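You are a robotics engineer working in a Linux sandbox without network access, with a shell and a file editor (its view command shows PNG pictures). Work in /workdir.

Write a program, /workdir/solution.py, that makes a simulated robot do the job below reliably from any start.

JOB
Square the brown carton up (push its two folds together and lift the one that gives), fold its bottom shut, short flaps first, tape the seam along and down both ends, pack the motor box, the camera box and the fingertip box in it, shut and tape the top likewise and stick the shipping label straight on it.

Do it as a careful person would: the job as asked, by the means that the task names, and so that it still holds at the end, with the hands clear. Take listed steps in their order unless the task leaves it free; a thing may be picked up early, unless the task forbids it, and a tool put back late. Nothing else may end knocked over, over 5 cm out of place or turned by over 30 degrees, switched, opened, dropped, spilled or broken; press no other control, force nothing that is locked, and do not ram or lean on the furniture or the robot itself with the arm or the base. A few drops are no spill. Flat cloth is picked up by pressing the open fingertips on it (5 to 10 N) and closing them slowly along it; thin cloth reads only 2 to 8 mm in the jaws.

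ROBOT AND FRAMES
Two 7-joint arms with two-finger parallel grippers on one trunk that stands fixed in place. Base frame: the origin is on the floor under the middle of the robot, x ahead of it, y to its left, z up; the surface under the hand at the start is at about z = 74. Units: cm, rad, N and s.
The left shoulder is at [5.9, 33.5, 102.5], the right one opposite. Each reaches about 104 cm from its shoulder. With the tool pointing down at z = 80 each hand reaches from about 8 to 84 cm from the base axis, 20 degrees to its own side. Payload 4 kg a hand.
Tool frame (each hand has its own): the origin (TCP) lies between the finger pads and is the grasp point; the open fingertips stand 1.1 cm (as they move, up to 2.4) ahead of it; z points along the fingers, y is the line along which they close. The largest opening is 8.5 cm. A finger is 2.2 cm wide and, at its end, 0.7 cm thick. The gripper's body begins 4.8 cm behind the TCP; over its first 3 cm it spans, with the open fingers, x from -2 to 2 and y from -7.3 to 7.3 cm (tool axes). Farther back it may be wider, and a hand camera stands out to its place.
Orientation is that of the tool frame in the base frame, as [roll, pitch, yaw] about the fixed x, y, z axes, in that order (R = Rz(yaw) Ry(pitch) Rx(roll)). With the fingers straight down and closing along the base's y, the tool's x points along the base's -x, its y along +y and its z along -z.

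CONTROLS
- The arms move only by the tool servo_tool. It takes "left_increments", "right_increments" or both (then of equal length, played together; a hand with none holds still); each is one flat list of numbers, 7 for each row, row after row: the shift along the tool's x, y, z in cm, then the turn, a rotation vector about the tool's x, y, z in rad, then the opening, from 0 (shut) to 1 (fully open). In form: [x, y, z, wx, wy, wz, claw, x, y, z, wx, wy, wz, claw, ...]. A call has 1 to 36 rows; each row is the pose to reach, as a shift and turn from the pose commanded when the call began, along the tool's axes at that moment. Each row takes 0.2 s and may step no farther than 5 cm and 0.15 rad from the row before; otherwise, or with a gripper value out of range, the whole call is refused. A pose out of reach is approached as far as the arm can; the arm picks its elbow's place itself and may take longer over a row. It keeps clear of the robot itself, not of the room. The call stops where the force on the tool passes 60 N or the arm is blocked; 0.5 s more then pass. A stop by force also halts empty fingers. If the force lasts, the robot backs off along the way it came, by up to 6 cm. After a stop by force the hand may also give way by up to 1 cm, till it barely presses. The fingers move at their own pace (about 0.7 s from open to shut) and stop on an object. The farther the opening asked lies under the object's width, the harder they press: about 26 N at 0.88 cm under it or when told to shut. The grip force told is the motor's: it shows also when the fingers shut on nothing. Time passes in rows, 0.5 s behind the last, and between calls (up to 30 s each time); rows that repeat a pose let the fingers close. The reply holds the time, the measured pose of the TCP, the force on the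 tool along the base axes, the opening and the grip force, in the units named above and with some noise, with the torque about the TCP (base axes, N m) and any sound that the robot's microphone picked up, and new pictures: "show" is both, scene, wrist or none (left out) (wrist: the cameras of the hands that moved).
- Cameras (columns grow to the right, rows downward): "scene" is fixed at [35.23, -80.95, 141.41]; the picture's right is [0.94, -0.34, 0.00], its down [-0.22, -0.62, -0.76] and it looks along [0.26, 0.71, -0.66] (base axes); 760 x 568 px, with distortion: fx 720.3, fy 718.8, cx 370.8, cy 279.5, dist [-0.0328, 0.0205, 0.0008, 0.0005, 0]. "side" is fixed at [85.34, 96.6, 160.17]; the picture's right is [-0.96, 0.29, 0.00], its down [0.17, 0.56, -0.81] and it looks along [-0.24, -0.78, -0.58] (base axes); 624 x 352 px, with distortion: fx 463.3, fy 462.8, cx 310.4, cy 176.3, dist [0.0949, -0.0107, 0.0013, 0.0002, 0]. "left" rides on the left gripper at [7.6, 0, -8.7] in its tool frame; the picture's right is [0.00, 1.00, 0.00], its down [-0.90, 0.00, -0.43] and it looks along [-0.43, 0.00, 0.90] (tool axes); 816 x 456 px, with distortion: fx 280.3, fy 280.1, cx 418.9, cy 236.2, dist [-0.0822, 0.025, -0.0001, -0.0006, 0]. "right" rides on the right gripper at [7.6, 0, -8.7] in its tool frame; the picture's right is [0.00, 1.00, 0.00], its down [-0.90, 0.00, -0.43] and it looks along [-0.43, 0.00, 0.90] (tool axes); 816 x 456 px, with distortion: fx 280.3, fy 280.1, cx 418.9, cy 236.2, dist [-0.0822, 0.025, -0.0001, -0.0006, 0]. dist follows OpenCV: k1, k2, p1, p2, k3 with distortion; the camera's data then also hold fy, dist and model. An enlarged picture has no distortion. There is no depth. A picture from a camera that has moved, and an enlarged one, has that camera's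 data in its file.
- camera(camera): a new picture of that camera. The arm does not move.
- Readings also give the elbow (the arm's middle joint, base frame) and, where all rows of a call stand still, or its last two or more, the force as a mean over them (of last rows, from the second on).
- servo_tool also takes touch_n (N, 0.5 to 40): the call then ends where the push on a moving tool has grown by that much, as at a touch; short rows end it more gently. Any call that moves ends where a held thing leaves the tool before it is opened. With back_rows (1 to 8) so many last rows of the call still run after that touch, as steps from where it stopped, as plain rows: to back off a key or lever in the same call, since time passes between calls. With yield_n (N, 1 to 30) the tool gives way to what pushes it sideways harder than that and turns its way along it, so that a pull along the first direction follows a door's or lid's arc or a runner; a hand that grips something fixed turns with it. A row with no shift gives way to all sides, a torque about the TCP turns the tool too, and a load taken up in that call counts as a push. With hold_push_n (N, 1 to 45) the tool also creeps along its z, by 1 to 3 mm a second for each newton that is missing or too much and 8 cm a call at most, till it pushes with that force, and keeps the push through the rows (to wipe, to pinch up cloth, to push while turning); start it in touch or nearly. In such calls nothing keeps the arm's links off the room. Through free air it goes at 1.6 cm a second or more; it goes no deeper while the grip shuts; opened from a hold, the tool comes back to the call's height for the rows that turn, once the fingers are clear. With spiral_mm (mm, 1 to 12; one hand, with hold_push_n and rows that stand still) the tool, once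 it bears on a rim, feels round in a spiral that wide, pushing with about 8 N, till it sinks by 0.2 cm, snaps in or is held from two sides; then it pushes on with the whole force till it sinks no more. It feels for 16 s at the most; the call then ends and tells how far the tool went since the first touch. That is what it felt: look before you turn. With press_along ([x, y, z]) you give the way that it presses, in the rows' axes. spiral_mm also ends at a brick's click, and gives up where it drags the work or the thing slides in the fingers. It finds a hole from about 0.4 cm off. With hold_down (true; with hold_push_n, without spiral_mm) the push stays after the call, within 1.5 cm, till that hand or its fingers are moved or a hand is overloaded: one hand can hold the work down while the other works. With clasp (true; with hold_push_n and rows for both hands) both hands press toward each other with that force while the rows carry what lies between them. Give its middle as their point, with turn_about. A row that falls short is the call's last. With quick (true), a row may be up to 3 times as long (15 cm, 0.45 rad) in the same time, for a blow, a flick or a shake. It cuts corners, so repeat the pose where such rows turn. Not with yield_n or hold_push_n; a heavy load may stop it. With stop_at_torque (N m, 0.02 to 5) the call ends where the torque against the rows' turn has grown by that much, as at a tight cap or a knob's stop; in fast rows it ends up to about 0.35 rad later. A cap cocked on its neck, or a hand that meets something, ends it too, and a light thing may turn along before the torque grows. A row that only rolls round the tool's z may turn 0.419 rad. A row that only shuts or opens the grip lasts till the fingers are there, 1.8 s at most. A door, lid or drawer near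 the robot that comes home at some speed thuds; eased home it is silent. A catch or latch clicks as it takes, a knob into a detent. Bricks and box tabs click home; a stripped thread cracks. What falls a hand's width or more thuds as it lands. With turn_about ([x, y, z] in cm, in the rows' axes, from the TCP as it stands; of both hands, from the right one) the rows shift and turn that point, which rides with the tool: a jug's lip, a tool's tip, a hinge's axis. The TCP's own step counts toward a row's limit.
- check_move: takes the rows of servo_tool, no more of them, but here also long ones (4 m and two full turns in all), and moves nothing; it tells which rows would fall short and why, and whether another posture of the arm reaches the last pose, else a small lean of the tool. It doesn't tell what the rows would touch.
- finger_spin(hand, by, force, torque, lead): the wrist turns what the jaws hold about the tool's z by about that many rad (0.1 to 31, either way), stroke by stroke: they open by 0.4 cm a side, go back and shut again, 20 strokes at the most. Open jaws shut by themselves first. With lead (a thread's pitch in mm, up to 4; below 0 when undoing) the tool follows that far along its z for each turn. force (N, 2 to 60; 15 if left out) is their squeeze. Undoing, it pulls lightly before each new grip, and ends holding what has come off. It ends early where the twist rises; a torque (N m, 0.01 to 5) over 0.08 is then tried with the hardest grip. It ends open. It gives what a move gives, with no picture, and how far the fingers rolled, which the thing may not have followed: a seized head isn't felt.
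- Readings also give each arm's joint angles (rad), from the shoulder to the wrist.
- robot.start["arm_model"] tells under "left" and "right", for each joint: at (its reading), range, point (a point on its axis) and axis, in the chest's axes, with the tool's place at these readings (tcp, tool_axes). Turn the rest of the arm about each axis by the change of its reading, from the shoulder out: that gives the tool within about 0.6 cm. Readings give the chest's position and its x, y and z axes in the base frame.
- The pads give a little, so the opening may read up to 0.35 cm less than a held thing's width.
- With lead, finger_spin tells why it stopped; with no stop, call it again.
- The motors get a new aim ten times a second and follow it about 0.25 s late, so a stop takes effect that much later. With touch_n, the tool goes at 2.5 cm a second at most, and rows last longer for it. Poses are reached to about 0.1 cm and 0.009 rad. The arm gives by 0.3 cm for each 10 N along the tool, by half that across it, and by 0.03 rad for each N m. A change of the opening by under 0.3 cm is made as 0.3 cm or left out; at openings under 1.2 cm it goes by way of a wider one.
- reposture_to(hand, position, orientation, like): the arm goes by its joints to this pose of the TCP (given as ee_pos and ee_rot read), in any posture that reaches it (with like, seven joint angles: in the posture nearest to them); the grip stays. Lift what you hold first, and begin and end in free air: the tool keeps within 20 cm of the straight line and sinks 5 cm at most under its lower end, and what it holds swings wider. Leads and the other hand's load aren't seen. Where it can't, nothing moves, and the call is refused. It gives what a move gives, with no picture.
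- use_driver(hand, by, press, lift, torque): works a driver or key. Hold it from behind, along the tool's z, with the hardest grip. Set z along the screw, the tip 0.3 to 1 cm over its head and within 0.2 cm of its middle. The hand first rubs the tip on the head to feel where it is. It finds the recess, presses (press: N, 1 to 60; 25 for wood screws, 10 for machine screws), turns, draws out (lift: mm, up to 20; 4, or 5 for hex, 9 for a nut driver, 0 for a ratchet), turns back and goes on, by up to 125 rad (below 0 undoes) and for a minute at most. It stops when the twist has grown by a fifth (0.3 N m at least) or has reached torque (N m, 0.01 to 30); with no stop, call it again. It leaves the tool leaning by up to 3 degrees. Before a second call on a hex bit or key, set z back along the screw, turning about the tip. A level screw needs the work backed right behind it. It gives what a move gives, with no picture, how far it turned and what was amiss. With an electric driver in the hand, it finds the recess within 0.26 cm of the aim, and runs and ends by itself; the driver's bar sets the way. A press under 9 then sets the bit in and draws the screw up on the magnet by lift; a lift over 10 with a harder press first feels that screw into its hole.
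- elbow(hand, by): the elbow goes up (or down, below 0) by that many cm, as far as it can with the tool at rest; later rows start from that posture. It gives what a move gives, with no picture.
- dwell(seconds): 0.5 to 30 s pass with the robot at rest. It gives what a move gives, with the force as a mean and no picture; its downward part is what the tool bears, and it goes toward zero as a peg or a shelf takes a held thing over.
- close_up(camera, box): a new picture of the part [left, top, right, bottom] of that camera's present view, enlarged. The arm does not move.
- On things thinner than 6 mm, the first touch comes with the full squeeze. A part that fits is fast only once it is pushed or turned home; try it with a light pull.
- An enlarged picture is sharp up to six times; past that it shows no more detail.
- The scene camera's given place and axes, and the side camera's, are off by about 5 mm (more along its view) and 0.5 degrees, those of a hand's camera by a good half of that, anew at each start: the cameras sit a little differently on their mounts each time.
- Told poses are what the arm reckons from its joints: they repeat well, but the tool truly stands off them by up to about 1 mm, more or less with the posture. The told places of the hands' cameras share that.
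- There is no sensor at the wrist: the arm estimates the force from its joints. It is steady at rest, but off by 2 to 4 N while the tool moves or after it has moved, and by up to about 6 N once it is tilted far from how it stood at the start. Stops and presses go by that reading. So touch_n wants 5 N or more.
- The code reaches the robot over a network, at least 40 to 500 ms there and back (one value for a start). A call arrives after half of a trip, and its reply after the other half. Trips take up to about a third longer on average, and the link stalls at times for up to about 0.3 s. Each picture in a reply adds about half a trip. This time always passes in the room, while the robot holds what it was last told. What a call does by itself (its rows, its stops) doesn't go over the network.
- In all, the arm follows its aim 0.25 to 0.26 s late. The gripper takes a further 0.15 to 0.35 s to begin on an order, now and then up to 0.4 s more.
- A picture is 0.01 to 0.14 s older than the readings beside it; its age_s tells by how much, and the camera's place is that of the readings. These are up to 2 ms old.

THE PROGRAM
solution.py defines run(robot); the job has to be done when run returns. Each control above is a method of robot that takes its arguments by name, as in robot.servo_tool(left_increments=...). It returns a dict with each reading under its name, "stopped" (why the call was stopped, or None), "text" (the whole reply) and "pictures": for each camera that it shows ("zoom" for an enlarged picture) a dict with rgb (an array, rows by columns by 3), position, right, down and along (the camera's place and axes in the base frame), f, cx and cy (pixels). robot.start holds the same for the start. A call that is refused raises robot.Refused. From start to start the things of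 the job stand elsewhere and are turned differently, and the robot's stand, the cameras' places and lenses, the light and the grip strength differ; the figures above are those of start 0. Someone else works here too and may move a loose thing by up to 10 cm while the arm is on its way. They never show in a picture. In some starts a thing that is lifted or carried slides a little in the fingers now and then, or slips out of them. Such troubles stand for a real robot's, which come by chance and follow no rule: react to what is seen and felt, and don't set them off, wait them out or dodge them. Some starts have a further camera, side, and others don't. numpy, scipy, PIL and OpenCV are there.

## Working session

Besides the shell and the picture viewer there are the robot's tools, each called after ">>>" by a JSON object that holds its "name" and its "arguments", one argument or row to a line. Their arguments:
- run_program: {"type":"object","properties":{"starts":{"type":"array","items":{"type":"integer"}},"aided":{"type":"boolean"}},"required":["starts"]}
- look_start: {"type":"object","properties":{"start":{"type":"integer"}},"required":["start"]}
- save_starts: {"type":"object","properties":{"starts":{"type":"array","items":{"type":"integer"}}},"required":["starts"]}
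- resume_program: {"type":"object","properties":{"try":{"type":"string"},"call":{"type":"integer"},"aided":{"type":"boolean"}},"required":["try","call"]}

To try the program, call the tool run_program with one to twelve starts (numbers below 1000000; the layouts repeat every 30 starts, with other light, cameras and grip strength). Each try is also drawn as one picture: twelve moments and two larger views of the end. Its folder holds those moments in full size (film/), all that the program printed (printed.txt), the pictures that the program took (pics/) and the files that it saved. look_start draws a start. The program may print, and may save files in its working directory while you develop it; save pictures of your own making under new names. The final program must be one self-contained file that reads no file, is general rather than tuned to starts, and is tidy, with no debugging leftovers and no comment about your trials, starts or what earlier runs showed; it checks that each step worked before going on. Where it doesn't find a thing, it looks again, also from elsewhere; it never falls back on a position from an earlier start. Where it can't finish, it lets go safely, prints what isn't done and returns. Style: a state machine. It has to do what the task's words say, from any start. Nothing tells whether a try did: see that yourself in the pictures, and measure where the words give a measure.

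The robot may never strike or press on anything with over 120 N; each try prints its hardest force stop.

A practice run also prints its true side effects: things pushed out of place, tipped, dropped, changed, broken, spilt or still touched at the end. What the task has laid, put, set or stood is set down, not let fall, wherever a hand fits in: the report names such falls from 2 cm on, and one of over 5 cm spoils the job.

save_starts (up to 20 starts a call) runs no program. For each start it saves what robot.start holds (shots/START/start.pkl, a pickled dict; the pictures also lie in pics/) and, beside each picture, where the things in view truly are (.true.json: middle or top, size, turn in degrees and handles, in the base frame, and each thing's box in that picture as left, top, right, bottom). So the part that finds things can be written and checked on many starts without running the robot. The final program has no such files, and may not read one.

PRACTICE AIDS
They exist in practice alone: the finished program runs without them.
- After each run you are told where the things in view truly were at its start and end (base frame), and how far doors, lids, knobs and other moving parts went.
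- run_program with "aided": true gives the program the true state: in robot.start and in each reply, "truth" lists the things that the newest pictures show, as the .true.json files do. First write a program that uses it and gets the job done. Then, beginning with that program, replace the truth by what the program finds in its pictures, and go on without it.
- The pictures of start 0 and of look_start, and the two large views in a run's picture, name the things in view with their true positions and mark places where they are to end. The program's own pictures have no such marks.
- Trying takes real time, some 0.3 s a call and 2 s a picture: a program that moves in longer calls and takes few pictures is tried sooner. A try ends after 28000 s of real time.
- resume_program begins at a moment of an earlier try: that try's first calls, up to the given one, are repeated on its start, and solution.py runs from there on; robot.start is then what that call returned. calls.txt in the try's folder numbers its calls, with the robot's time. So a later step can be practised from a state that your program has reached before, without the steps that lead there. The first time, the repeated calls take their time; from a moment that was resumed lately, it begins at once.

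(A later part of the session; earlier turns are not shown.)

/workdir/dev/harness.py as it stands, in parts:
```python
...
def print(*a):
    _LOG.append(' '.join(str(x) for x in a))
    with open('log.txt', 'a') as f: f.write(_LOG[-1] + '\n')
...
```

```bash
cd /workdir; grep -E "^(==|[a-z]|  > (watch|station|see|lies|plan))|STOP" runs/047_start25/log.txt | cut -c1-230 | awk '/== turn  call 2[6-9]|== check_tape/{c++} c>=1' | head -60
```

```text
== check_tape  call 284  t 843  cpu 89
  > watch Carton(48.4 -18.2 18.6 90.0 92.8 90.0 90.0 90.0 90.0 0.0) true ([48.2, -18.0, 88.2], 19.0, 'bbf:90 bw:92 fbf:90 ftf:1 lbf:93 ltf:-0 lw:88 rbf:94 rtf:0 rw:88')
  > see label True Place(59.4 14.2 21.1) true ([59.2, 14.0, 81.5], -70.0)
  > see motor box True Place(40.7 13.9 10.4) true ([40.6, 14.0, 76.0], 15.0)
  > see camera box True Place(48.0 6.0 92.9) true ([47.7, 5.9, 75.7], 94.0)
  > see fingertip box True Place(48.6 29.4 100.4) true ([48.5, 29.1, 75.5], 101.0)
  > see gun False Place(62.8 -32.8 9.2) true None
== turn  call 292  t 864  cpu 91
  > watch Carton(48.2 -18.0 17.9 90.0 92.8 0.0 0.0 0.0 0.0 1.0) true ([48.2, -18.0, 88.2], 19.0, 'bbf:90 bw:92 fbf:90 ftf:1 lbf:93 ltf:-0 lw:88 rbf:94 rtf:0 rw:88')
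  > station Carton(42.0 -14.0 0.0 0.0 92.8 -1.5 1.5 -5.5 1.0 1.0)
  > plan left #24 cost 1.7
  > plan right #2 cost 1.8
== turn  call 308  t 922  cpu 107
  > watch Carton(41.8 -13.8 0.0 0.0 92.8 -1.5 1.5 -5.5 1.0 1.0) true ([41.8, -14.0, 83.4], 0.0, 'bbf:90 btf:1 bw:92 fbf:90 lbf:92 ltf:-0 lw:88 rbf:92 rtf:0 rw:88')
  > station Carton(48.0 -14.0 18.0 -90.0 92.8 6.8 0.2 3.0 28.5 1.0)
  > plan left #20 cost 3.0
  > plan right #23 cost 2.2
== turn  call 323  t 987  cpu 135
  > watch Carton(47.9 -13.4 17.0 -90.0 92.8 6.8 0.2 3.0 28.5 1.0) true ([48.1, -14.0, 79.2], 17.0, 'bbf:90 btf:1 bw:92 fbf:90 ftf:1 lbf:90 ltf:-0 lw:88 rbf:90 rtf:0 rw:88')
== pack  call 327  t 993  cpu 136
  > see motor box True Place(40.8 14.1 17.8) true ([40.6, 14.0, 76.0], 15.0)
  > plan right #13 cost 0.9
  > see motor box True Place(40.7 14.2 15.5) true ([40.6, 14.0, 76.0], 15.0)
== stow  call 341  t 1029  cpu 138
  > plan right #1 cost 3.1
inject motor box stow:11 [44.0, 6.0, 100.0]
  #344 1037s stow:11 repo r[44.1, 6.4, 100.5] F[0.0, 2.0, 2.0] w0.00 STOP INJECTED: the held thing left the tool
stow: INJECTED: the held thing left the tool
== stow  call 345  t 1039  cpu 139
== pack  call 345  t 1039  cpu 139
  > watch Carton(48.0 -13.5 17.2 -90.0 92.8 7.1 0.2 1.6 1.5 1.0) true ([48.1, -14.0, 79.2], 17.0, 'bbf:90 btf:1 bw:92 fbf:90 ftf:1 lbf:90 ltf:-0 lw:88 rbf:90 rtf:0 rw:88')
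  > lies_inside motor box False Place(44.1 6.4 15.5) true ([36.4, 1.1, 76.0], -119.0)
  > see motor box False Place(44.1 6.4 15.5) true ([36.4, 1.1, 76.0], -119.0)
  > see motor box True Place(75.8 -44.4 125.0) true ([36.4, 1.1, 76.0], -119.0)
pack: no hand can get at the motor box
== pack  call 357  t 1074  cpu 143
  > watch Carton(48.0 -13.5 17.0 -90.0 92.8 6.5 0.2 1.6 1.4 1.0) true ([48.1, -14.0, 79.2], 17.0, 'btf:1 bw:92 fbf:90 ftf:1 lbf:90 ltf:-0 lw:88 rbf:90 rtf:0 rw:88')
  > see motor box True Place(83.3 -83.1 -8.0) true ([36.4, 1.1, 76.0], -119.0)
pack: no hand can get at the motor box
== pack  call 365  t 1093  cpu 145
  > watch Carton(48.0 -13.5 16.8 -90.0 92.8 7.9 2.5 1.1 2.5 1.0) true ([48.1, -14.0, 79.2], 17.0, 'bbf:90 btf:1 bw:92 fbf:90 ftf:1 lbf:90 ltf:-0 lw:88 rbf:90 rtf:0 rw:88')
  > see motor box False Place(83.3 -83.1 -8.0) true ([36.4, 1.1, 76.0], -119.0)
  > see motor box False Place(83.3 -83.1 -8.0) true ([36.4, 1.1, 76.0], -119.0)
  > see motor box False Place(83.3 -83.1 -8.0) true ([36.4, 1.1, 76.0], -119.0)
  > see motor box True Place(92.7 -15.9 152.0) true ([36.4, 1.1, 76.0], -119.0)
pack: no hand can get at the motor box
== pack  call 380  t 1127  cpu 149
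  > watch Carton(48.0 -13.6 16.6 -90.0 92.8 6.8 2.6 1.4 1.9 1.0) true ([48.1, -14.0, 79.2], 17.0, 'btf:1 bw:92 fbf:90 ftf:1 lbf:90 ltf:-0 lw:88 rbf:90 rtf:0 rw:88')
  > see motor box True Place(78.0 6.4 83.0) true ([36.4, 1.1, 76.0], -119.0)
pack: no hand can get at the motor box
```

```bash
cd /workdir; grep -E "^(==|[a-z]|  > (watch|station|see|lies|plan))|STOP" runs/055_start25/log.txt | cut -c1-230 | head -40; echo; grep -E "^(==|[a-z]|  > (see_f|gun_grip|measure))|STOP" runs/052_start10/log.txt | cut -c1-170 | head -70
```

```text
== pack  call 345  t 0  cpu 2
  > watch Carton(57.1 -9.5 52.0 -90.0 92.8 5.9 1.2 30.2 -4.5 1.0) true ([57.6, -9.2, 88.2], 54.0, 'bbf:90 bw:92 fbf:90 ftf:4 lbf:93 ltf:-1 lw:88 rbf:94 rtf:0 rw:88')
  > lies_inside motor box False Place(44.1 6.4 15.5) true ([44.4, 7.6, 76.0], -7.0)
  > see_fallen motor box True Place(42.7 7.9 81.9 2.0 90.0 90.0) true ([44.4, 7.6, 76.0], -7.0)
  > see_fallen motor box True Place(44.0 -83.5 50.0 2.0 90.0 90.0) true ([44.4, 7.6, 76.0], -7.0)
  > station TROUBLE None
pack: there is no place to work on the carton
== pack  call 359  t 1111  cpu 34
  > watch Carton(57.2 -9.4 53.2 -90.0 92.8 3.0 -0.8 2.6 -1.5 1.0) true ([57.6, -9.2, 88.2], 54.0, 'bbf:90 bw:92 fbf:90 ftf:4 lbf:93 ltf:-1 lw:88 rbf:94 rtf:0 rw:88')
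  > lies_inside motor box False Place(44.0 -83.5 50.0 2.0 90.0 90.0) true ([44.4, 7.6, 76.0], -7.0)
  > see_fallen motor box False Place(44.0 -83.5 50.0 2.0 90.0 90.0) true ([44.4, 7.6, 76.0], -7.0)
  > see_fallen motor box False Place(44.0 -83.5 50.0 2.0 90.0 90.0) true ([44.4, 7.6, 76.0], -7.0)
  > see_fallen motor box False Place(44.0 -83.5 50.0 2.0 90.0 90.0) true ([44.4, 7.6, 76.0], -7.0)
  > see_fallen motor box False Place(44.0 -83.5 50.0 2.0 90.0 90.0) true ([44.4, 7.6, 76.0], -7.0)
  > see_fallen motor box False Place(44.0 -83.5 50.0 2.0 90.0 90.0) true ([44.4, 7.6, 76.0], -7.0)
  > see_fallen motor box False Place(44.0 -83.5 50.0 2.0 90.0 90.0) true ([44.4, 7.6, 76.0], -7.0)
  > see_fallen motor box False Place(44.0 -83.5 50.0 2.0 90.0 90.0) true ([44.4, 7.6, 76.0], -7.0)
pack: the motor box is not seen
== pack  call 381  t 1182  cpu 41
  > watch Carton(57.3 -9.4 53.2 -90.0 92.8 3.1 -0.8 2.1 -0.1 1.0) true ([57.6, -9.2, 88.2], 54.0, 'bbf:90 btf:-0 bw:92 fbf:90 ftf:4 lbf:93 ltf:-1 lw:88 rbf:94 rtf:0 rw:88')
  > lies_inside motor box False Place(44.0 -83.5 50.0 2.0 90.0 90.0) true ([44.4, 7.6, 76.0], -7.0)
  > see_fallen motor box False Place(44.0 -83.5 50.0 2.0 90.0 90.0) true ([44.4, 7.6, 76.0], -7.0)
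  > see_fallen motor box False Place(44.0 -83.5 50.0 2.0 90.0 90.0) true ([44.4, 7.6, 76.0], -7.0)
  > see_fallen motor box False Place(44.0 -83.5 50.0 2.0 90.0 90.0) true ([44.4, 7.6, 76.0], -7.0)
  > see_fallen motor box False Place(44.0 -83.5 50.0 2.0 90.0 90.0) true ([44.4, 7.6, 76.0], -7.0)
  > see_fallen motor box True Place(42.6 7.3 83.3 2.0 90.0 90.0) true ([44.4, 7.6, 76.0], -7.0)
  > see_fallen motor box False Place(42.6 7.3 83.3 2.0 90.0 90.0) true ([44.4, 7.6, 76.0], -7.0)
  > see_fallen motor box True Place(42.6 7.3 83.3 2.0 90.0 90.0) true ([44.4, 7.6, 76.0], -7.0)
  > see_fallen motor box False Place(42.6 7.3 83.3 2.0 90.0 90.0) true ([44.4, 7.6, 76.0], -7.0)
  > see_fallen motor box False Place(42.6 7.3 83.3 2.0 90.0 90.0) true ([44.4, 7.6, 76.0], -7.0)
pack: the motor box is not seen
== pack  call 411  t 1269  cpu 49
  > watch Carton(57.3 -9.4 53.2 -90.0 92.8 2.6 -0.8 2.2 -0.2 1.0) true ([57.6, -9.2, 88.2], 54.0, 'bbf:90 btf:-0 bw:92 fbf:90 ftf:4 lbf:93 ltf:-1 lw:88 rbf:94 rtf:0 rw:88')
  > lies_inside motor box False Place(42.6 7.3 83.3 2.0 90.0 90.0) true ([44.4, 7.6, 76.0], -7.0)
  > see_fallen motor box True Place(42.9 8.1 172.8 2.0 90.0 90.0) true ([44.4, 7.6, 76.0], -7.0)
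  > see_fallen motor box False Place(42.9 8.1 172.8 2.0 90.0 90.0) true ([44.4, 7.6, 76.0], -7.0)
  > see_fallen motor box False Place(42.9 8.1 172.8 2.0 90.0 90.0) true ([44.4, 7.6, 76.0], -7.0)
  > see_fallen motor box False Place(42.9 8.1 172.8 2.0 90.0 90.0) true ([44.4, 7.6, 76.0], -7.0)
  > see_fallen motor box False Place(42.9 8.1 172.8 2.0 90.0 90.0) true ([44.4, 7.6, 76.0], -7.0)
  > see_fallen motor box True Place(42.5 7.1 80.0 2.0 90.0 90.0) true ([44.4, 7.6, 76.0], -7.0)

== fetch_gun  call 168  t 0  cpu 1
  > see_fallen gun True Place(57.0 -55.0 77.0 -0.7 -1.5 178.8) true ([56.8, -55.0, 76.7], 78.0)
  > see_fallen gun True Place(56.9 -55.0 77.0 -0.3 -2.6 178.8) true ([56.8, -55.0, 76.7], 78.0)
  > gun_grip_at Grip(-6.2 0.6 0.0 -180.0 -1.0)
== return_gun  call 181  t 509  cpu 6
  > measure_grip True Grip(-6.5 0.5 -3.0 -180.0 -1.0)
  > measure_grip True Grip(-6.5 0.3 2.0 -180.0 -1.0)
  #189 524s return_gun:11 S r[39.2, -54.1, 77.4] F[0.0, -1.0, -4.0] w2.20 STOP stopped in row 11 (right hand): the force on the tool changed by as much as was asked; the 
== fetch_gun  call 191  t 529  cpu 8
  > see_fallen gun True Place(45.7 -54.7 9.7 0.1 0.8 182.5) true ([45.8, -54.7, 76.9], 9.0)
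  > see_fallen gun True Place(45.7 -54.6 9.5 -0.2 -0.2 -176.9) true ([45.8, -54.7, 76.9], 9.0)
  > gun_grip_at Grip(-7.3 0.3 45.0 -180.0 -1.0)
== return_gun  call 206  t 570  cpu 13
  > measure_grip True Grip(-7.3 0.6 40.4 -180.0 -1.0)
  > measure_grip True Grip(-7.1 0.4 41.9 -180.0 -1.0)
  #212 582s return_gun:11 S r[39.8, -50.8, 81.8] F[1.0, -2.0, -3.0] w2.20 STOP stopped in row 13 (right hand): the force on the tool changed by as much as was asked; the 
== fetch_gun  call 214  t 588  cpu 14
  #215 591s look_for:3 repo r[34.9, -48.5, 93.2] F[1.0, -1.0, -4.0] w4.63 STOP stopped (right hand): the held thing left the tool; the commanded pose is now the measured 
fetch_gun: stopped (right hand): the held thing left the tool; the commanded pose is now the measured one
== fetch_gun  call 216  t 594  cpu 15
  > see_fallen gun True Place(40.0 -41.4 -4.2 -0.9 -1.5 180.0) true ([40.0, -41.7, 76.7], -5.0)
  > see_fallen gun True Place(40.0 -41.6 -4.8 -0.3 -3.0 180.0) true ([40.0, -41.7, 76.7], -5.0)
  > gun_grip_at Grip(-6.7 0.6 -20.0 -180.0 -1.0)
== return_gun  call 230  t 635  cpu 20
  > measure_grip True Grip(-8.9 -0.2 -21.2 -180.0 -1.0)
  > measure_grip True Grip(-8.5 -0.0 -19.0 -180.0 -1.0)
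  #238 648s return_gun:11 S r[37.2, -54.2, 77.9] F[-1.0, 1.0, -4.0] w2.20 STOP stopped in row 9 (right hand): the force on the tool changed by as much as was asked; the c
== fetch_gun  call 240  t 653  cpu 22
  > see_fallen gun True Place(44.0 -54.7 10.0 -0.7 -4.1 185.0) true ([43.8, -54.8, 76.7], 10.0)
  > see_fallen gun True Place(43.9 -54.8 9.5 -0.4 -3.6 -179.4) true ([43.8, -54.8, 76.7], 10.0)
  > gun_grip_at Grip(-6.8 0.8 25.0 -180.0 -1.0)
== return_gun  call 255  t 694  cpu 27
  > measure_grip True Grip(-6.6 0.8 21.7 -180.0 -1.0)
  > measure_grip True Grip(-6.6 0.8 21.5 -180.0 -1.0)
  #263 711s return_gun:11 S r[40.3, -51.0, 82.4] F[1.0, -2.0, -4.0] w2.20 STOP stopped in row 13 (right hand): the force on the tool changed by as much as was asked; the 
== fetch_gun  call 265  t 716  cpu 30
  > see_fallen gun True Place(43.0 -52.7 323.4 1.1 -20.5 -86.2) true ([42.8, -53.2, 78.9], -37.0)
  > see_fallen gun True Place(42.9 -52.5 323.5 1.2 -21.2 -85.0) true ([42.8, -53.2, 78.9], -37.0)
  > gun_grip_at Grip(-6.7 0.3 -20.0 -90.0 -1.0)
== return_gun  call 278  t 755  cpu 34
  > measure_grip True Grip(-7.4 -0.5 -15.1 -90.0 -1.0)
  #281 763s return_gun:6 repo r[38.0, -52.4, 91.0] F[-2.0, -1.0, -1.0] w0.00 STOP stopped (right hand): the held thing left the tool; the commanded pose is now the measur
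return_gun: stopped (right hand): the held thing left the tool; the commanded pose is now the measured one
== return_gun  call 282  t 766  cpu 35
  > measure_grip False Grip(-7.4 -0.5 -15.1 -90.0 -1.0)
== fetch_gun  call 283  t 766  cpu 35
  > see_fallen gun False Place(48.1 -55.4 322.0) true ([40.3, -44.3, 78.9], -28.0)
  > see_fallen gun True Place(40.0 -40.2 353.5 0.0 0.0 -48.1) true ([40.3, -44.3, 78.9], -28.0)
  > see_fallen gun True Place(40.7 -43.8 334.6 1.8 -19.0 -82.5) true ([40.3, -44.3, 78.9], -28.0)
  > gun_grip_at Grip(-9.2 0.3 -20.0 -90.0 -1.0)
== return_gun  call 298  t 817  cpu 41
  > measure_grip True Grip(-9.8 0.3 -8.9 -90.0 -1.0)
  > measure_grip True Grip(-9.5 0.1 -10.9 -90.0 -1.0)
  #306 834s return_gun:11 S r[36.3, -54.2, 82.3] F[-2.0, -1.0, -4.0] w3.40 STOP stopped in row 10 (right hand): the force on the tool changed by as much as was asked; the
== fetch_gun  call 308  t 839  cpu 43
  > see_fallen gun True Place(45.5 -54.1 341.2) true ([45.4, -54.0, 76.9], -18.0)
  > see_fallen gun True Place(45.5 -54.1 341.6) true ([45.4, -54.0, 76.9], -18.0)
  > gun_grip_at Grip(-6.2 0.3 0.0 0.0 -1.0)
== return_gun  call 321  t 881  cpu 47
  > measure_grip True Grip(-6.0 0.2 0.6 0.0 -1.0)
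  > measure_grip True Grip(-6.0 0.2 1.3 0.0 -1.0)
  #329 895s return_gun:11 S r[40.2, -57.4, 77.2] F[1.0, -0.0, -1.0] w2.20 STOP stopped in row 12 (right hand): the force on the tool changed by as much as was asked; the 
== fetch_gun  call 331  t 899  cpu 49
  > gun_grip_at Grip(-5.8 0.5 45.0 0.0 -1.0)
== tape  call 342  t 929  cpu 51
  > measure_grip True Grip(-5.8 0.5 44.2 0.0 -1.0)
  > measure_grip True Grip(-6.0 0.5 44.1 0.0 -1.0)
  #366 982s tape:32 S l[45.8, -10.8, 98.6] F[2.0, -0.0, 1.0] w8.53 STOP stopped in row 3 (left hand): the held thing left the tool; the commanded pose is now the measured
== return_gun  call 397  t 1046  cpu 54
  > measure_grip True Grip(-6.3 0.8 44.1 0.0 -1.0)
```

```bash
cd /workdir; sed -n '1,/^class Rig/p' parts/b_arm.py; sed -n '1,/^def search/p' parts/c_vision.py; sed -n '202,290p' parts/d_things.py
```

```text
# -------------------------------------------------------------------------------------------------- arms

# Balls that cover a hand, in tool axes: x, y when shut, y when open, z when shut, z when open, radius.
FINGER_BALLS = [(x, s * 0.45, s * 4.7, z, z - 1.3, 0.6) for s in (1, -1) for z in (1.85, 0.7, -0.5) for x in (0.55, -0.55)]
HAND_BALLS = np.array(
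    FINGER_BALLS
    + [(0, s * shut, s * wide, z, z_wide, r) for s in (1, -1) for shut, wide, z, z_wide, r in (
        (1.3, 5.6, -2.3, -3.0, 1.3), (3.1, 6.1, -4.2, -4.4, 1.4), (4.9, 5.9, -6.2, -6.2, 1.5), (4.6, 5.4, -8.3, -8.3, 1.7),
        (1.6, 1.6, -6.9, -6.9, 2.2))]
    + [(x, y, y, z, z, r) for x, y, z, r in (
        (0, 0, -11.5, 3.9), (0, 0, -15, 3.9), (0, 0, -19, 3.9), (0, 0, -23, 4.1), (0, 0, -27, 4.6), (0, 0, -31, 5.2),
        (-4.1, 1, -9.2, 1.6), (-4.1, -1, -9.2, 1.6), (-4.1, 1, -10.8, 1.6), (-4.1, -1, -10.8, 1.6),
        (8.05, 0, -9.65, 2.1), (5, 0, -11, 1.5), (5.6, 2.7, -14.9, 2.3), (5.6, 0, -14.9, 2.3), (5.6, -2.7, -14.9, 2.3))])
FINGERS = len(FINGER_BALLS)
WRIST = 31.0
NO_LOAD = np.zeros((0, 4))
SWIVELS = np.arange(-80, 81, 20)
# The cost of a radian of joint travel, for an empty hand and for a loaded one.
EMPTY, LOADED = 0.06, 0.35

Plan = namedtuple("Plan", "cost index path postures balls")


def hand_balls(p, R, opening, load=NO_LOAD):
    """The balls of hands at poses given as arrays, followed by those of what they hold."""
    x, y_shut, y_open, z_shut, z_open, radius = HAND_BALLS.T
    opening = np.asarray(opening, float)[..., None]
    drawn_in = (finger_reach(0) - finger_reach(opening)) / (finger_reach(0) - finger_reach(1))
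    local = np.stack(np.broadcast_arrays(x, y_shut + (y_open - y_shut) * opening, z_shut + (z_open - z_shut) * drawn_in, radius), -1)
    local = np.concatenate([local, np.broadcast_to(load, local.shape[:-2] + load.shape)], -2)
    centres = local[..., :3] @ np.swapaxes(R, -1, -2) + p[..., None, :]
    return np.concatenate([centres, np.broadcast_to(local[..., 3:], centres.shape[:-1] + (1,))], -1)


def crowding(gap, wanted):
    """The cost of a gap that is smaller than wanted; it grows steeply towards contact."""
    return np.maximum(wanted - gap, 0) * 2.0 / wanted + np.maximum(0.8 - gap, 0) * 8


class Arm:
    """Kinematics of one arm, for many postures at a time."""

    def __init__(self, model, chest, chest_axes):
        self.zero, (self.low, self.high) = np.array(model["at"]), np.array(model["range"]).T
        self.points = np.array(model["point"]) @ chest_axes + chest
        self.axes = np.array([unit(axis) for axis in model["axis"]]) @ chest_axes
        self.tcp = np.array(model["tcp"]) @ chest_axes + chest
        self.tool = Rotation.from_matrix((np.array(model["tool_axes"]) @ chest_axes).T).as_matrix()
        self.cross = [np.cross(np.eye(3), axis) for axis in self.axes]
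        self.shoulder = self.points[1]
        _, (self.upright,), (points,), (axes,) = self.forward(np.zeros((1, 7)))
        self.signs, self.lengths = np.sign(axes[:, 1] + axes[:, 2]), np.diff(points[[1, 3, 5], 2])
        self.column = np.array([[*(self.shoulder - Z * drop), 6.5] for drop in (0, 8, 16, 24)])

    def forward(self, q):
        R, shift, points, axes = np.broadcast_to(np.eye(3), (len(q), 3, 3)), 0, [], []
        for point, axis, K, angle in zip(self.points, self.axes, self.cross, (q - self.zero).T[:, :, None, None]):
            points.append(R @ point + shift)
            axes.append(R @ axis)
            R = R @ (np.eye(3) + np.sin(angle) * K + (1 - np.cos(angle)) * (K @ K))
            shift = points[-1] - R @ point
        return R @ self.tcp + shift, R @ self.tool, np.stack(points, 1), np.stack(axes, 1)

    def solve(self, p, R, q, rounds):
        """Leads postures to poses by least joint motion, away from the limits; also tells which arrive."""
        for done in range(rounds + 1):
            tcp, tool, points, axes = self.forward(q)
            error = np.c_[(p - tcp) / 30, Rotation.from_matrix(R @ tool.transpose(0, 2, 1)).as_rotvec()]
            size = np.linalg.norm(error, axis=1, keepdims=True)
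            if done == rounds:
                return q, size[:, 0] < 0.008
            J = np.concatenate([np.cross(axes, tcp[:, None] - points) / 30, axes], 2)
            inverse = J @ np.linalg.inv(J.transpose(0, 2, 1) @ J + 1e-3 * np.eye(6))
            pull = 0.2 * (np.maximum(self.low + 0.3 - q, 0) - np.maximum(q + 0.3 - self.high, 0))
            wanted = error * np.minimum(1, 0.4 / np.maximum(size, 1e-9)) - np.einsum("nij,ni->nj", J, pull)
            q = np.clip(q + pull + np.einsum("nij,nj->ni", inverse, wanted), self.low, self.high)

    def guesses(self, p, R):
        """Rough postures (poses, 4 * swivels, 7) for poses, with the elbow swung by each of SWIVELS from straight up."""
        upper, lower = self.lengths
        span = (p - R[:, :, 2] * WRIST - self.shoulder)[:, None]
        length = np.linalg.norm(span, axis=-1, keepdims=True)
        along = span / length
        aside = np.cross(along, Z) / np.maximum(np.linalg.norm(along[..., :2], axis=-1, keepdims=True), 1e-6)
        out = np.cross(aside, along) * cos(SWIVELS)[:, None] + aside * sin(SWIVELS)[:, None]
        rise = np.arccos(np.clip((upper ** 2 + length ** 2 - lower ** 2) / (2 * upper * length), -1, 1))
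        bend = np.arccos(np.clip((length ** 2 - upper ** 2 - lower ** 2) / (2 * upper * lower), -1, 1))

        def link(angle):
            x, z = along * np.sin(angle) - out * np.cos(angle), along * np.cos(angle) + out * np.sin(angle)
            return np.stack([x, np.cross(z, x), z], -1)

        def both_ways(M):
            angles = np.stack([np.arctan2(M[..., 1, 2], M[..., 0, 2]), np.arccos(np.clip(M[..., 2, 2], -1, 1)),
                               np.arctan2(M[..., 2, 1], -M[..., 2, 0])], -1)
            return angles, wrap(angles * [1, -1, 1] + [np.pi, 0, np.pi], 2 * np.pi)

        wrists = both_ways(np.swapaxes(link(rise - bend), -1, -2) @ (R @ self.upright.T)[:, None])
        return np.concatenate([np.concatenate([shoulder, bend + 0 * out[..., :1], wrist], -1)
                               for shoulder in both_ways(link(rise)) for wrist in wrists], 1) * self.signs

    def follow(self, p, R, chosen, present):
        """The different ways to follow the chosen ones of some paths: each way's path number and its postures."""
        q = self.guesses(p[chosen, 0], R[chosen, 0])
        index, q = np.repeat(chosen, q.shape[1]), q.reshape(-1, 7)
        index, q = np.r_[index, chosen], np.vstack([q, self.solve(p[chosen, 0], R[chosen, 0], np.tile(present, (len(chosen), 1)), 12)[0]])
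        usual = ((q >= self.low) & (q <= self.high)).all(1) & (np.abs(q[:, 0]) < np.where(q[:, 1] > 0, 2.1, 1.1)) & (q[:, 1] > -0.8)
        index, q = index[usual], q[usual]
        q, arrived = self.solve(p[index, 0], R[index, 0], q, 4)
        index, postures = index[arrived], q[arrived][:, None]
        for step in range(1, p.shape[1]):
            if len(index):
                q, arrived = self.solve(p[index, step], R[index, step], postures[:, -1], 4)
                index, postures = index[arrived], np.concatenate([postures, q[:, None]], 1)[arrived]
        return index, postures

    def balls(self, q, opening, load=NO_LOAD):
        """The balls of the hand, its load, the forearm and the upper arm."""
        tcp, tool, points, _ = self.forward(q.reshape(-1, 7))
        shares = np.linspace(0.2, 1, 5)[:, None]
        wrist, elbow, shoulder = (points[:, joint, None] for joint in (5, 3, 1))
        links = np.concatenate([wrist + (elbow - wrist) * shares, elbow + (shoulder - elbow) * shares], 1)
        balls = np.concatenate([hand_balls(tcp, tool, np.broadcast_to(opening, q.shape[:-1]).ravel(), load),
                                np.concatenate([links, np.full(links.shape[:2] + (1,), 5.4)], 2)], 1)
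        return balls.reshape(q.shape[:-1] + balls.shape[1:])

    def strain(self, q):
        """The cost of postures near a joint limit, with a straight wrist, or with the elbow low."""
        margin = np.minimum(q - self.low, self.high - q).min(-1)
        return (np.maximum(0.35 - margin, 0) * 8 + np.maximum(0.1 - margin, 0) * 40
                + np.maximum(0.3 - np.abs(q[..., 5]), 0) * 4 + np.maximum(q[..., 1] - 1.5, 0) * 3)


class Rig:
# ------------------------------------------------------------------------------------------------ vision

TABLE_COLOUR = np.array([103.5, 123.0, 150.0])


def ramp(value, low, high):
    return np.clip((value - low) / (high - low), 0, 1)


class View:
    """An undistorted picture of a hand camera, with per-pixel evidence for the colours of the job's things."""

    def __init__(self, picture, robot_balls):
        self.K = np.array([[picture["f"], 0, picture["cx"]], [0, picture.get("fy", picture["f"]), picture["cy"]], [0, 0, 1]])
        self.rgb = cv2.undistort(np.ascontiguousarray(picture["rgb"]), self.K, np.array(picture.get("dist", np.zeros(5)), float))
        self.told = np.array(picture["position"], float), np.stack([picture[k] for k in ("right", "down", "along")], 1)
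        self.robot_balls = robot_balls
        self.calibrate(np.zeros(6), np.ones(3))

    def place(self, mount):
        """Takes the camera's offset on its mount: a shift and a turn, in its own axes."""
        position, axes = self.told
        self.position, self.axes = position + axes @ mount[:3], axes @ Rotation.from_rotvec(mount[3:]).as_matrix()

    def calibrate(self, mount, gain):
        self.place(mount)
        self.gain, self.maps = gain, {}

    def project(self, points):
        local = (points - self.position) @ self.axes
        return local[:, :2] / np.maximum(local[:, 2:], 1.5) * self.K[[0, 1], [0, 1]] + self.K[:2, 2]

    def rays(self, pixels):
        flat = (np.asarray(pixels, float) - self.K[:2, 2]) / self.K[[0, 1], [0, 1]]
        rays = np.c_[flat, np.ones(len(flat))] @ self.axes.T
        return rays / np.linalg.norm(rays, axis=1, keepdims=True)

    def on_level(self, pixels, level):
        rays = self.rays(pixels)
        return self.position + rays * (level - self.position[2]) / np.minimum(rays[:, 2:], -1e-3)

    def free(self):
        """1 where no part of the robot is in the way."""
        if "free" not in self.maps:
            free = np.ones(self.rgb.shape[:2], np.uint8)
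            for ball in self.robot_balls:
                ray = ball[:3] - self.position
                if ray @ self.axes[:, 2] > ball[3] + 1:
                    rim = aimed(ray, np.array([0.6, 0.48, 0.64]))[:, :2] @ np.array([cos(np.arange(0, 360, 30)), sin(np.arange(0, 360, 30))])
                    outline = self.project(ball[:3] + rim.T * (ball[3] * 1.15 + 0.25))
                    cv2.fillConvexPoly(free, np.clip(outline, -3000, 3000).astype(np.int32), 0)
            self.maps["free"] = free
        return self.maps["free"]

    def colour(self, names):
        """How well each pixel fits one of some named colours, from 0 to 1; grey never counts more than half."""
        if "white" not in self.maps:
            r, g, b = cv2.split(cv2.GaussianBlur(self.rgb.astype(np.float32), (0, 0), 0.7) * self.gain.astype(np.float32) + 5)
            rg, gb = np.log(r / g), np.log(g / b)
            warm = ramp(rg + gb, 0.18, 0.34) * ramp(rg, 0.06, 0.13)
            red = ramp(r - g, 22, 42) * ramp(rg - 2 * gb, -0.08, 0.05)
            orange = np.maximum(ramp(r - b, 85, 105) * ramp(rg, 0.18, 0.25), ramp(rg, 0.33, 0.4)) * ramp(gb, 0.12, 0.22) * (1 - red)
            blue = np.maximum(ramp(b - g, 34, 44), ramp(gb, -0.27, -0.34) * ramp(b - g, 18, 26))
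            self.maps.update(
                red=red, orange=orange, brown=warm * (1 - red) * (1 - orange) * ramp(gb, 0.9, 0.7), blue=blue,
                white=ramp(np.minimum(np.minimum(r, g), b), 125, 160) * ramp(np.abs(rg + gb), 0.24, 0.14),
                table=ramp(rg + gb, -0.16, -0.26) * (1 - blue), grey=0.5 * ramp(np.abs(rg + gb), 0.2, 0.12), dark=ramp(np.maximum(r, g), 100, 65),
                warmth=rg + gb, light=np.log(g))
        if names not in self.maps:
            self.maps[names] = np.minimum(sum(self.maps[name] for name in names.split()), 1)
        return self.maps[names]

    def sample(self, image, points, hiding=()):
        """The values of a map at points in space; NaN where they are out of sight."""
        pixels = self.project(points).astype(np.float32)
        pixels[(points - self.position) @ self.axes[:, 2] < 2] = -9
        padded = np.pad(pixels, ((0, -len(pixels) % 256), (0, 0))).reshape(-1, 256, 2)
        masked = np.where(self.unhidden(hiding), image, np.nan).astype(np.float32)
        return cv2.remap(masked, padded, None, cv2.INTER_LINEAR, borderValue=np.nan).ravel()[:len(points)]

    def painted(self, parts, window):
        """An image of a window (left, top, right, bottom) with each part's number, from 1 on, where it shows."""
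        image = np.zeros((window[3] - window[1], window[2] - window[0]), np.uint8)
        for number, outlines in enumerate(parts, 1):
            for outline in outlines:
                cv2.fillConvexPoly(image, cv2.convexHull((np.clip(outline - window[:2], -3000, 3000) * 16).astype(np.int32)), number, shift=4)
        return image

    def outlines(self, solids):
        """The pixels of the corners of those convex solids (n, corners, 3) that lie ahead."""
        ahead = ((solids - self.position) @ self.axes[:, 2]).max(1) > 2
        return self.project(solids.reshape(-1, 3)).reshape(len(solids), -1, 2)[ahead]

    def unhidden(self, blocks):
        """1 where neither the robot nor one of the blocks is in the picture."""
        if not blocks:
            return self.free()
        solids = np.array([corners(solid) for solid in blocks])
        return self.free() * (self.painted([self.outlines(solids)], np.array([0, 0, *self.rgb.shape[1::-1]])) == 0)


def colour_gain(views):
    """The gains that give the bench, the bluest large surface, its usual colour in a camera's pictures."""
    pixels = np.vstack([cv2.blur(view.rgb, (5, 5))[::4, ::4].reshape(-1, 3) for view in views]) + 1.0
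    pixels = pixels[pixels.max(1) > 45]
    blueness = np.log(pixels[:, 2] / pixels[:, 0])
    return TABLE_COLOUR / np.median(pixels[np.abs(blueness - np.percentile(blueness, 90)) < 0.08], 0)


def find_mounts(views):
    """Each hand camera's offset on its mount, from features seen in several pictures; views is {hand: views}."""
    detector, matcher = cv2.SIFT_create(contrastThreshold=0.015, enable_precise_upscale=True), cv2.BFMatcher()
    seen = [(HANDS.index(hand), view, *detector.detectAndCompute(cv2.cvtColor(view.rgb, cv2.COLOR_RGB2GRAY), view.free()))
            for hand in HANDS for view in views[hand]]
    pairs = []
    for first, second in combinations([item for item in seen if len(item[2]) > 1], 2):
        matches = [best for best, rival in matcher.knnMatch(first[3], second[3], 2) if best.distance < 0.8 * rival.distance]
        if matches and np.linalg.norm(first[1].position - second[1].position) > 5:
            pairs.append([(first[0], first[1], np.array([first[2][match.queryIdx].pt for match in matches])),
                          (second[0], second[1], np.array([second[2][match.trainIdx].pt for match in matches]))])

    def crossings(mounts, pair):
        for camera, view, _ in pair:
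            view.place(mounts[6 * camera:6 * camera + 6])
        (a, along_a), (b, along_b) = ((view.position, view.rays(pixels)) for _, view, pixels in pair)
        normal = np.cross(along_a, along_b)
        size = np.maximum(np.linalg.norm(normal, axis=1), 1e-6)
        depth = np.einsum("ij,ij->i", np.cross(b - a, along_b), normal) / size ** 2
        return normal @ (b - a) / size, a + along_a * depth[:, None]

    def misses(mounts):
        prior = mounts / np.tile([0.3] * 3 + [0.005] * 3, 2)
        return np.concatenate([crossings(mounts, pair)[0] / 0.15 for pair in pairs] + [prior] * 2)

    mounts = np.zeros(12)
    for tolerance in (1.5, 0.45):
        for pair in pairs:
            miss, point = crossings(mounts, pair)
            good = (np.abs(miss) < tolerance) & (point[:, 2] > TABLE - 2) & (point[:, 2] < TABLE + 28) & (np.abs(point[:, 0] - 50) < 45)
            pair[:] = [(camera, view, pixels[good]) for camera, view, pixels in pair]
        mounts = least_squares(misses, mounts, loss="soft_l1", x_scale=np.tile([1] * 3 + [0.02] * 3, 2)).x
    return {hand: mounts[6 * camera:6 * camera + 6] for camera, hand in enumerate(HANDS)}


# A shape is a list of parts, painted in their order: (colours, convex solids as an array of corners).
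Place = namedtuple("Place", "x y yaw up pitch roll", defaults=(0.0, 0.0, 0.0))
GRID = 0.5
GRID_X, GRID_Y = np.arange(10, 95, GRID), np.arange(-95, 55, GRID)


def from_above(views, colours, level, hiding=()):
    """A map of a level over the bench: how well each spot fits the colours, by the views that show it."""
    x, y = np.meshgrid(GRID_X, GRID_Y)
    points = np.c_[x.ravel(), y.ravel(), np.full(x.size, level)]
    samples = np.array([view.sample(view.colour(colours), points, hiding) for view in views])
    return (np.nansum(samples, 0) / (np.isfinite(samples).sum(0) + 0.3)).reshape(x.shape).astype(np.float32)


def search(views, level, patches, yaws, hiding=(), barred=()):
    return carton if match.agreement(carton) > 0.85 else None


def find_bench(views):
    """The bench's front edge, and the blocks that stand for the leaflet and for everything round the bench."""
    patches = [("white", 1, rectangle(4, 42, 2)), ("table", 0.5, rectangle(3, 50, -1.5)), ("white", -1, rectangle(3, 50, -1.5)),
               ("table", 0.25, rectangle(4, 5, 2, 23.5)), ("table", 0.25, rectangle(4, 5, 2, -23.5))]
    score, leaflet = search(views, TABLE, patches, range(-21, 22, 3))
    covered = from_above(views, "table", TABLE)[np.abs(GRID_Y - leaflet.y) < 55].mean(0)
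    rise = (covered[4:] - covered[:-4])[GRID_X[4:] < leaflet.x - 30]
    if score < 0.6 or rise.max(initial=0) < 0.15:
        return None
    return bench_of(GRID_X[4 + np.argmax(rise > rise.max() / 2)], leaflet)


Bench = namedtuple("Bench", "front blocks")
MAST = block((-4.5, 0, 125), np.eye(3), (7, 7, 110))


def bench_of(front, leaflet):
    """The leaflet and the wall are kept clear of, and so is what stands behind the leaflet's foot or beside the bench."""
    foot, R = frame_of(leaflet, TABLE)
    low = [((foot[0] + 36, 0), (60, 300)), ((front + 40, foot[1] + 114), (80, 80)), ((front + 40, foot[1] - 106), (80, 80))]
    return Bench(front, [block(foot + R @ [5.4, 0, 13.1], R @ rot(Y, 20), (1.2, 42, 28.4)),
                         block((foot[0] + 52, 0, 120), np.eye(3), (60, 300, 120)), MAST,
                         *(block((*centre, TABLE + 6), np.eye(3), (*size, 13)) for centre, size in low)])


def short_flap_angle(views, carton, side):
    """The angle of a short bottom flap that is too far in for the outline to tell: its free edge stands out against the dark inside."""
    angles, hinge = np.arange(50, 122, 2.0), carton.at(side * HALF_U, up=SHORT_HINGE)
    edges = hinge + (Z * cos(angles)[:, None] - carton.u * side * sin(angles)[:, None]) * FLAP
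    points, contrast = (edges[:, None] + carton.v * np.arange(-6, 6.1)[:, None]).reshape(-1, 3), 1
    for view in views:
        aside = np.cross(points - view.position, carton.v)
        aside *= 0.4 * np.sign(((hinge - points) * aside).sum(1, keepdims=True)) / np.linalg.norm(aside, axis=1, keepdims=True)
        step = view.sample(view.colour("light"), points + aside) - view.sample(view.colour("light"), points - aside)
        contrast = contrast * (0.1 + np.maximum(np.median(np.nan_to_num(step).reshape(len(angles), -1), 1), 0))
    return angles[np.convolve(contrast, [1, 2, 1], "same").argmax()]


def tape_contrasts(views, carton, end=Z):
    """How much warmer the seam's line is than the board beside it: down the right wall, along an end, down the left wall."""
    line = [(-11.45, -2.7), (-11.45, -1.3), *((u, 0.05) for u in (-9, -6, -3, 0, 3, 6, 9)), (11.45, -1.3), (11.45, -2.7)]
    across, contrasts = np.arange(-7, 7.1, 0.25), []
    for u, out in line:
        point = carton.at(u) + end * (SHUT_TOP + out)
        normal = end if out > 0 else carton.u * np.sign(u)
        seen = [view.sample(view.colour("warmth"), point + np.cross(carton.u, end) * across[:, None])
                for view in views if unit(view.position - point) @ normal > 0.15]
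        found = [np.median(row[np.abs(across) < 1.6]) - np.median(row[np.abs(across) > 4]) for row in seen if np.isfinite(row).all()]
        contrasts.append(max(found, key=abs, default=np.nan))
    return np.array(contrasts)


def as_tape_tells(views, carton):
    """The half-taped carton has the same outline on whichever side it lies, so the tape on its walls has to tell."""
    def contrast(guess):
        legs = tape_contrasts(views, guess, yawed(guess.yaw) @ rot(Y, guess.roll) @ -X)[[0, 1, -2, -1]]
        return np.nan_to_num(legs).mean()

    rolled = [carton._replace(roll=roll) for roll in (90, 0, -90)]
    best = max((guess.moved_to((*(guess.centre + carton.bounds().centre - guess.bounds().centre)[:2], guess.yaw)) for guess in rolled), key=contrast)
    return best if contrast(best) > contrast(carton) + 0.15 else carton


def tape_shows(views, carton):
    """Whether the tape shows on both ends and all along the seam; None if the pictures do not tell."""
    contrasts = tape_contrasts(views, carton)
    if (contrasts < 0.17).any():
        return False
    return True if np.isfinite(contrasts[[0, -1]]).all() and np.isnan(contrasts).sum() < 4 else None


def label_on(views, carton):
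    """The label's place on the shut carton's top; None if it is not there."""
    top, R = carton.at(up=SHUT_TOP), yawed(carton.yaw)
    match = Match(views, lambda at, _: placed(LABEL_SHAPE, *frame_of(at, top[2])))
    label = match.fit(Place(*carton.at(v=3.6)[:2], carton.yaw + 90), {"x": 1.5, "y": 1.5, "yaw": 10})
    inside = np.abs((frame_of(label, 0)[0] - top) @ R)[:2] < [HALF_V - LABEL_WIDTH / 2 + 0.5, HALF_U - LABEL_LENGTH / 2]
    return label if inside.all() and match.agreement(label) > 0.8 else None
```

```bash
cd /workdir; cat tmp/mA.txt tmp/mB.txt | grep -c "^=="; python3 -m pyflakes --version 2>/dev/null; cat parts/[a-z]_*.py > tmp/final.py; python3 - <<'EOF'
import ast,re
src=open('/workdir/tmp/final.py').read(); t=ast.parse(src)
names=[]
for n in ast.walk(t):
    if isinstance(n,(ast.FunctionDef,ast.ClassDef)): names.append(n.name)
for n in t.body:
    if isinstance(n,ast.Assign):
        for x in ast.walk(n.targets[0]):
            if isinstance(x,ast.Name): names.append(x.id)
    if isinstance(n,(ast.Import,ast.ImportFrom)): names+= [a.asname or a.name for a in n.names]
print([n for n in set(names) if len(re.findall(r'\b'+n+r'\b',src))<2])
print(max(map(len,src.split('\n'))), sum(len(l)>140 for l in src.split('\n')), sum(len(l)>130 for l in src.split('\n')), sum(len(l)>120 for l in src.split('\n')))
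EOF
```

```text
30
['densified', 'on_level']
160 24 62 140
```

```bash
cd /workdir; cat tmp/mock_all.txt | cut -c1-330; grep -n "densified\|on_level" dev/*.py | head
```

```text
== 0 OK @90(48,-18,18)[12] @0(46,-20,7)[6] @-90(48,-18,18)[21] sim 908 s, 328 calls, cpu 71
== 2 OK @90(48,-18,18)[12] @0(46,-20,7)[6] @-90(48,-18,18)[21] sim 929 s, 340 calls, cpu 76
== 4 OK @90(46,-12,18)[20, 13] @0(44,-24,0)[11, 17, 7] @-90(46,-12,18)[99, 29, 99, 99, 99, 99, 99, 37] sim 854 s, 341 calls, cpu 102
== 6 OK @90(46,-30,13)[21, 18, 19, 99, 99, 99, 22, 99] @0(48,-30,7)[5] @-90(46,-30,13)[34, 32, 32, 36, 36, 35, 32, 40] sim 823 s, 324 calls, cpu 99
== 8 OK @90(48,-26,18)[16] @0(46,-26,7)[6] @-90(48,-26,18)[26, 30, 27, 35, 36, 29, 35, 99] sim 886 s, 347 calls, cpu 95
== 10 OK @90(46,-24,18)[18, 15] @0(44,-26,0)[9, 11, 7] @-90(46,-18,18)[22, 99, 23, 27, 99, 99, 34, 23] sim 872 s, 337 calls, cpu 89
== 12 OK @90(48,-26,18)[17] @0(48,-24,7)[6] @-90(46,-22,18)[27, 29, 23, 33, 35, 31, 21] sim 842 s, 324 calls, cpu 87
== 14 OK @90(50,-22,18)[18, 16] @0(44,-28,7)[5] @-90(48,-26,18)[31, 99, 33, 34, 36, 99, 99, 99] sim 874 s, 342 calls, cpu 97
== 16 OK @90(46,-24,18)[18, 15] @0(44,-26,0)[9, 11, 6] @-90(46,-18,18)[23, 99, 23, 28, 99, 99, 35, 26] sim 901 s, 343 calls, cpu 97
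== 18 take_label: the left hand has no way to the label @90(46,-12,18)[20, 13] @0(44,-24,0)[11, 15, 7] @-90(46,-12,18)[99, 30, 99, 99, 99, 99, 99, 30] turn.l20:9.2 sim 798 s, 310 calls, cpu 78
== 20 OK @90(48,-22,18)[13] @0(44,-24,7)[5] @-90(48,-22,18)[21] sim 852 s, 334 calls, cpu 71
== 22 OK @90(46,-26,18)[16] @0(42,-26,13)[10, 6] @-90(48,-24,13)[30, 24, 99, 27, 41, 99, 99, 32] sim 880 s, 337 calls, cpu 109
== 24 OK @90(44,-24,18)[18, 13] @0(46,-26,7)[7] @-90(50,-26,13)[31, 99, 30, 99, 35, 31, 50, 32] sim 879 s, 344 calls, cpu 103
== 26 OK @90(46,-24,18)[14] @0(42,-24,7)[7] @-90(48,-20,24)[99, 24, 99, 22] sim 861 s, 342 calls, cpu 83
== 28 OK @90(46,-24,18)[18, 15] @0(44,-26,0)[9, 11, 6] @-90(46,-18,18)[23, 99, 24, 28, 99, 99, 34, 23] sim 872 s, 322 calls, cpu 84
== 1 OK @90(42,-22,13)[99, 11] @0(38,-28,0)[11, 5] @-90(44,-18,18)[24, 99, 99, 99, 99, 51, 99, 32] sim 894 s, 344 calls, cpu 87
== 3 OK @90(46,-24,13)[19, 18, 99, 14] @0(50,-26,7)[5] @-90(52,-22,18)[33, 31, 32, 26, 99, 32, 32, 99] sim 884 s, 333 calls, cpu 108
== 5 place_flat: there is no room to open the carton 
   sim 9 s, 4 calls, cpu 52
== 7 OK @90(52,-22,18)[16] @0(46,-22,7)[7] @-90(52,-22,18)[23, 24, 37, 23, 99, 29, 31, 99] sim 904 s, 344 calls, cpu 103
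== 9 OK @90(52,-18,18)[16] @0(46,-20,7)[6] @-90(52,-12,18)[28, 25, 22] sim 845 s, 314 calls, cpu 71
== 11 OK @90(46,-28,18)[17] @0(42,-28,7)[6] @-90(48,-26,13)[34, 33, 99, 35, 99, 99, 99, 99] sim 862 s, 338 calls, cpu 92
== 13 OK @90(46,-20,18)[14] @0(42,-22,7)[7] @-90(46,-20,18)[22] sim 864 s, 331 calls, cpu 61
== 15 OK @90(46,-20,18)[13] @0(44,-26,0)[9, 6] @-90(46,-20,18)[21] sim 845 s, 322 calls, cpu 70
== 17 OK @90(48,-18,18)[12] @0(46,-20,7)[6] @-90(48,-18,18)[21] sim 884 s, 332 calls, cpu 66
== 19 OK @90(46,-24,18)[18, 14] @0(44,-26,0)[9, 6] @-90(46,-16,13)[24, 99, 23, 24, 99, 99, 99, 34] sim 905 s, 356 calls, cpu 107
== 21 OK @90(50,-26,18)[17] @0(46,-28,7)[5] @-90(46,-24,13)[35, 37, 33, 24, 99, 99, 39, 99] sim 861 s, 343 calls, cpu 100
== 23 OK @90(50,-24,13)[21, 20, 16] @0(46,-28,7)[5] @-90(50,-28,13)[29, 28, 30, 42, 31, 99, 99, 99] sim 870 s, 337 calls, cpu 95
== 25 OK @90(48,-18,18)[12] @0(46,-20,7)[7] @-90(48,-18,18)[22, 99, 24, 24, 99, 99, 22] sim 944 s, 353 calls, cpu 87
== 27 OK @90(44,-24,13)[99, 13] @0(38,-22,18)[9, 12, 11, 7] @-90(44,-18,18)[27, 99, 34, 99, 99, 33, 99, 99] sim 891 s, 350 calls, cpu 102
== 29 OK @90(48,-18,18)[12] @0(46,-20,7)[7] @-90(48,-18,18)[22] sim 921 s, 342 calls, cpu 76
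dev/elbow.py:11:            D=densified(plan.path,3.5,.13)[1:]
```

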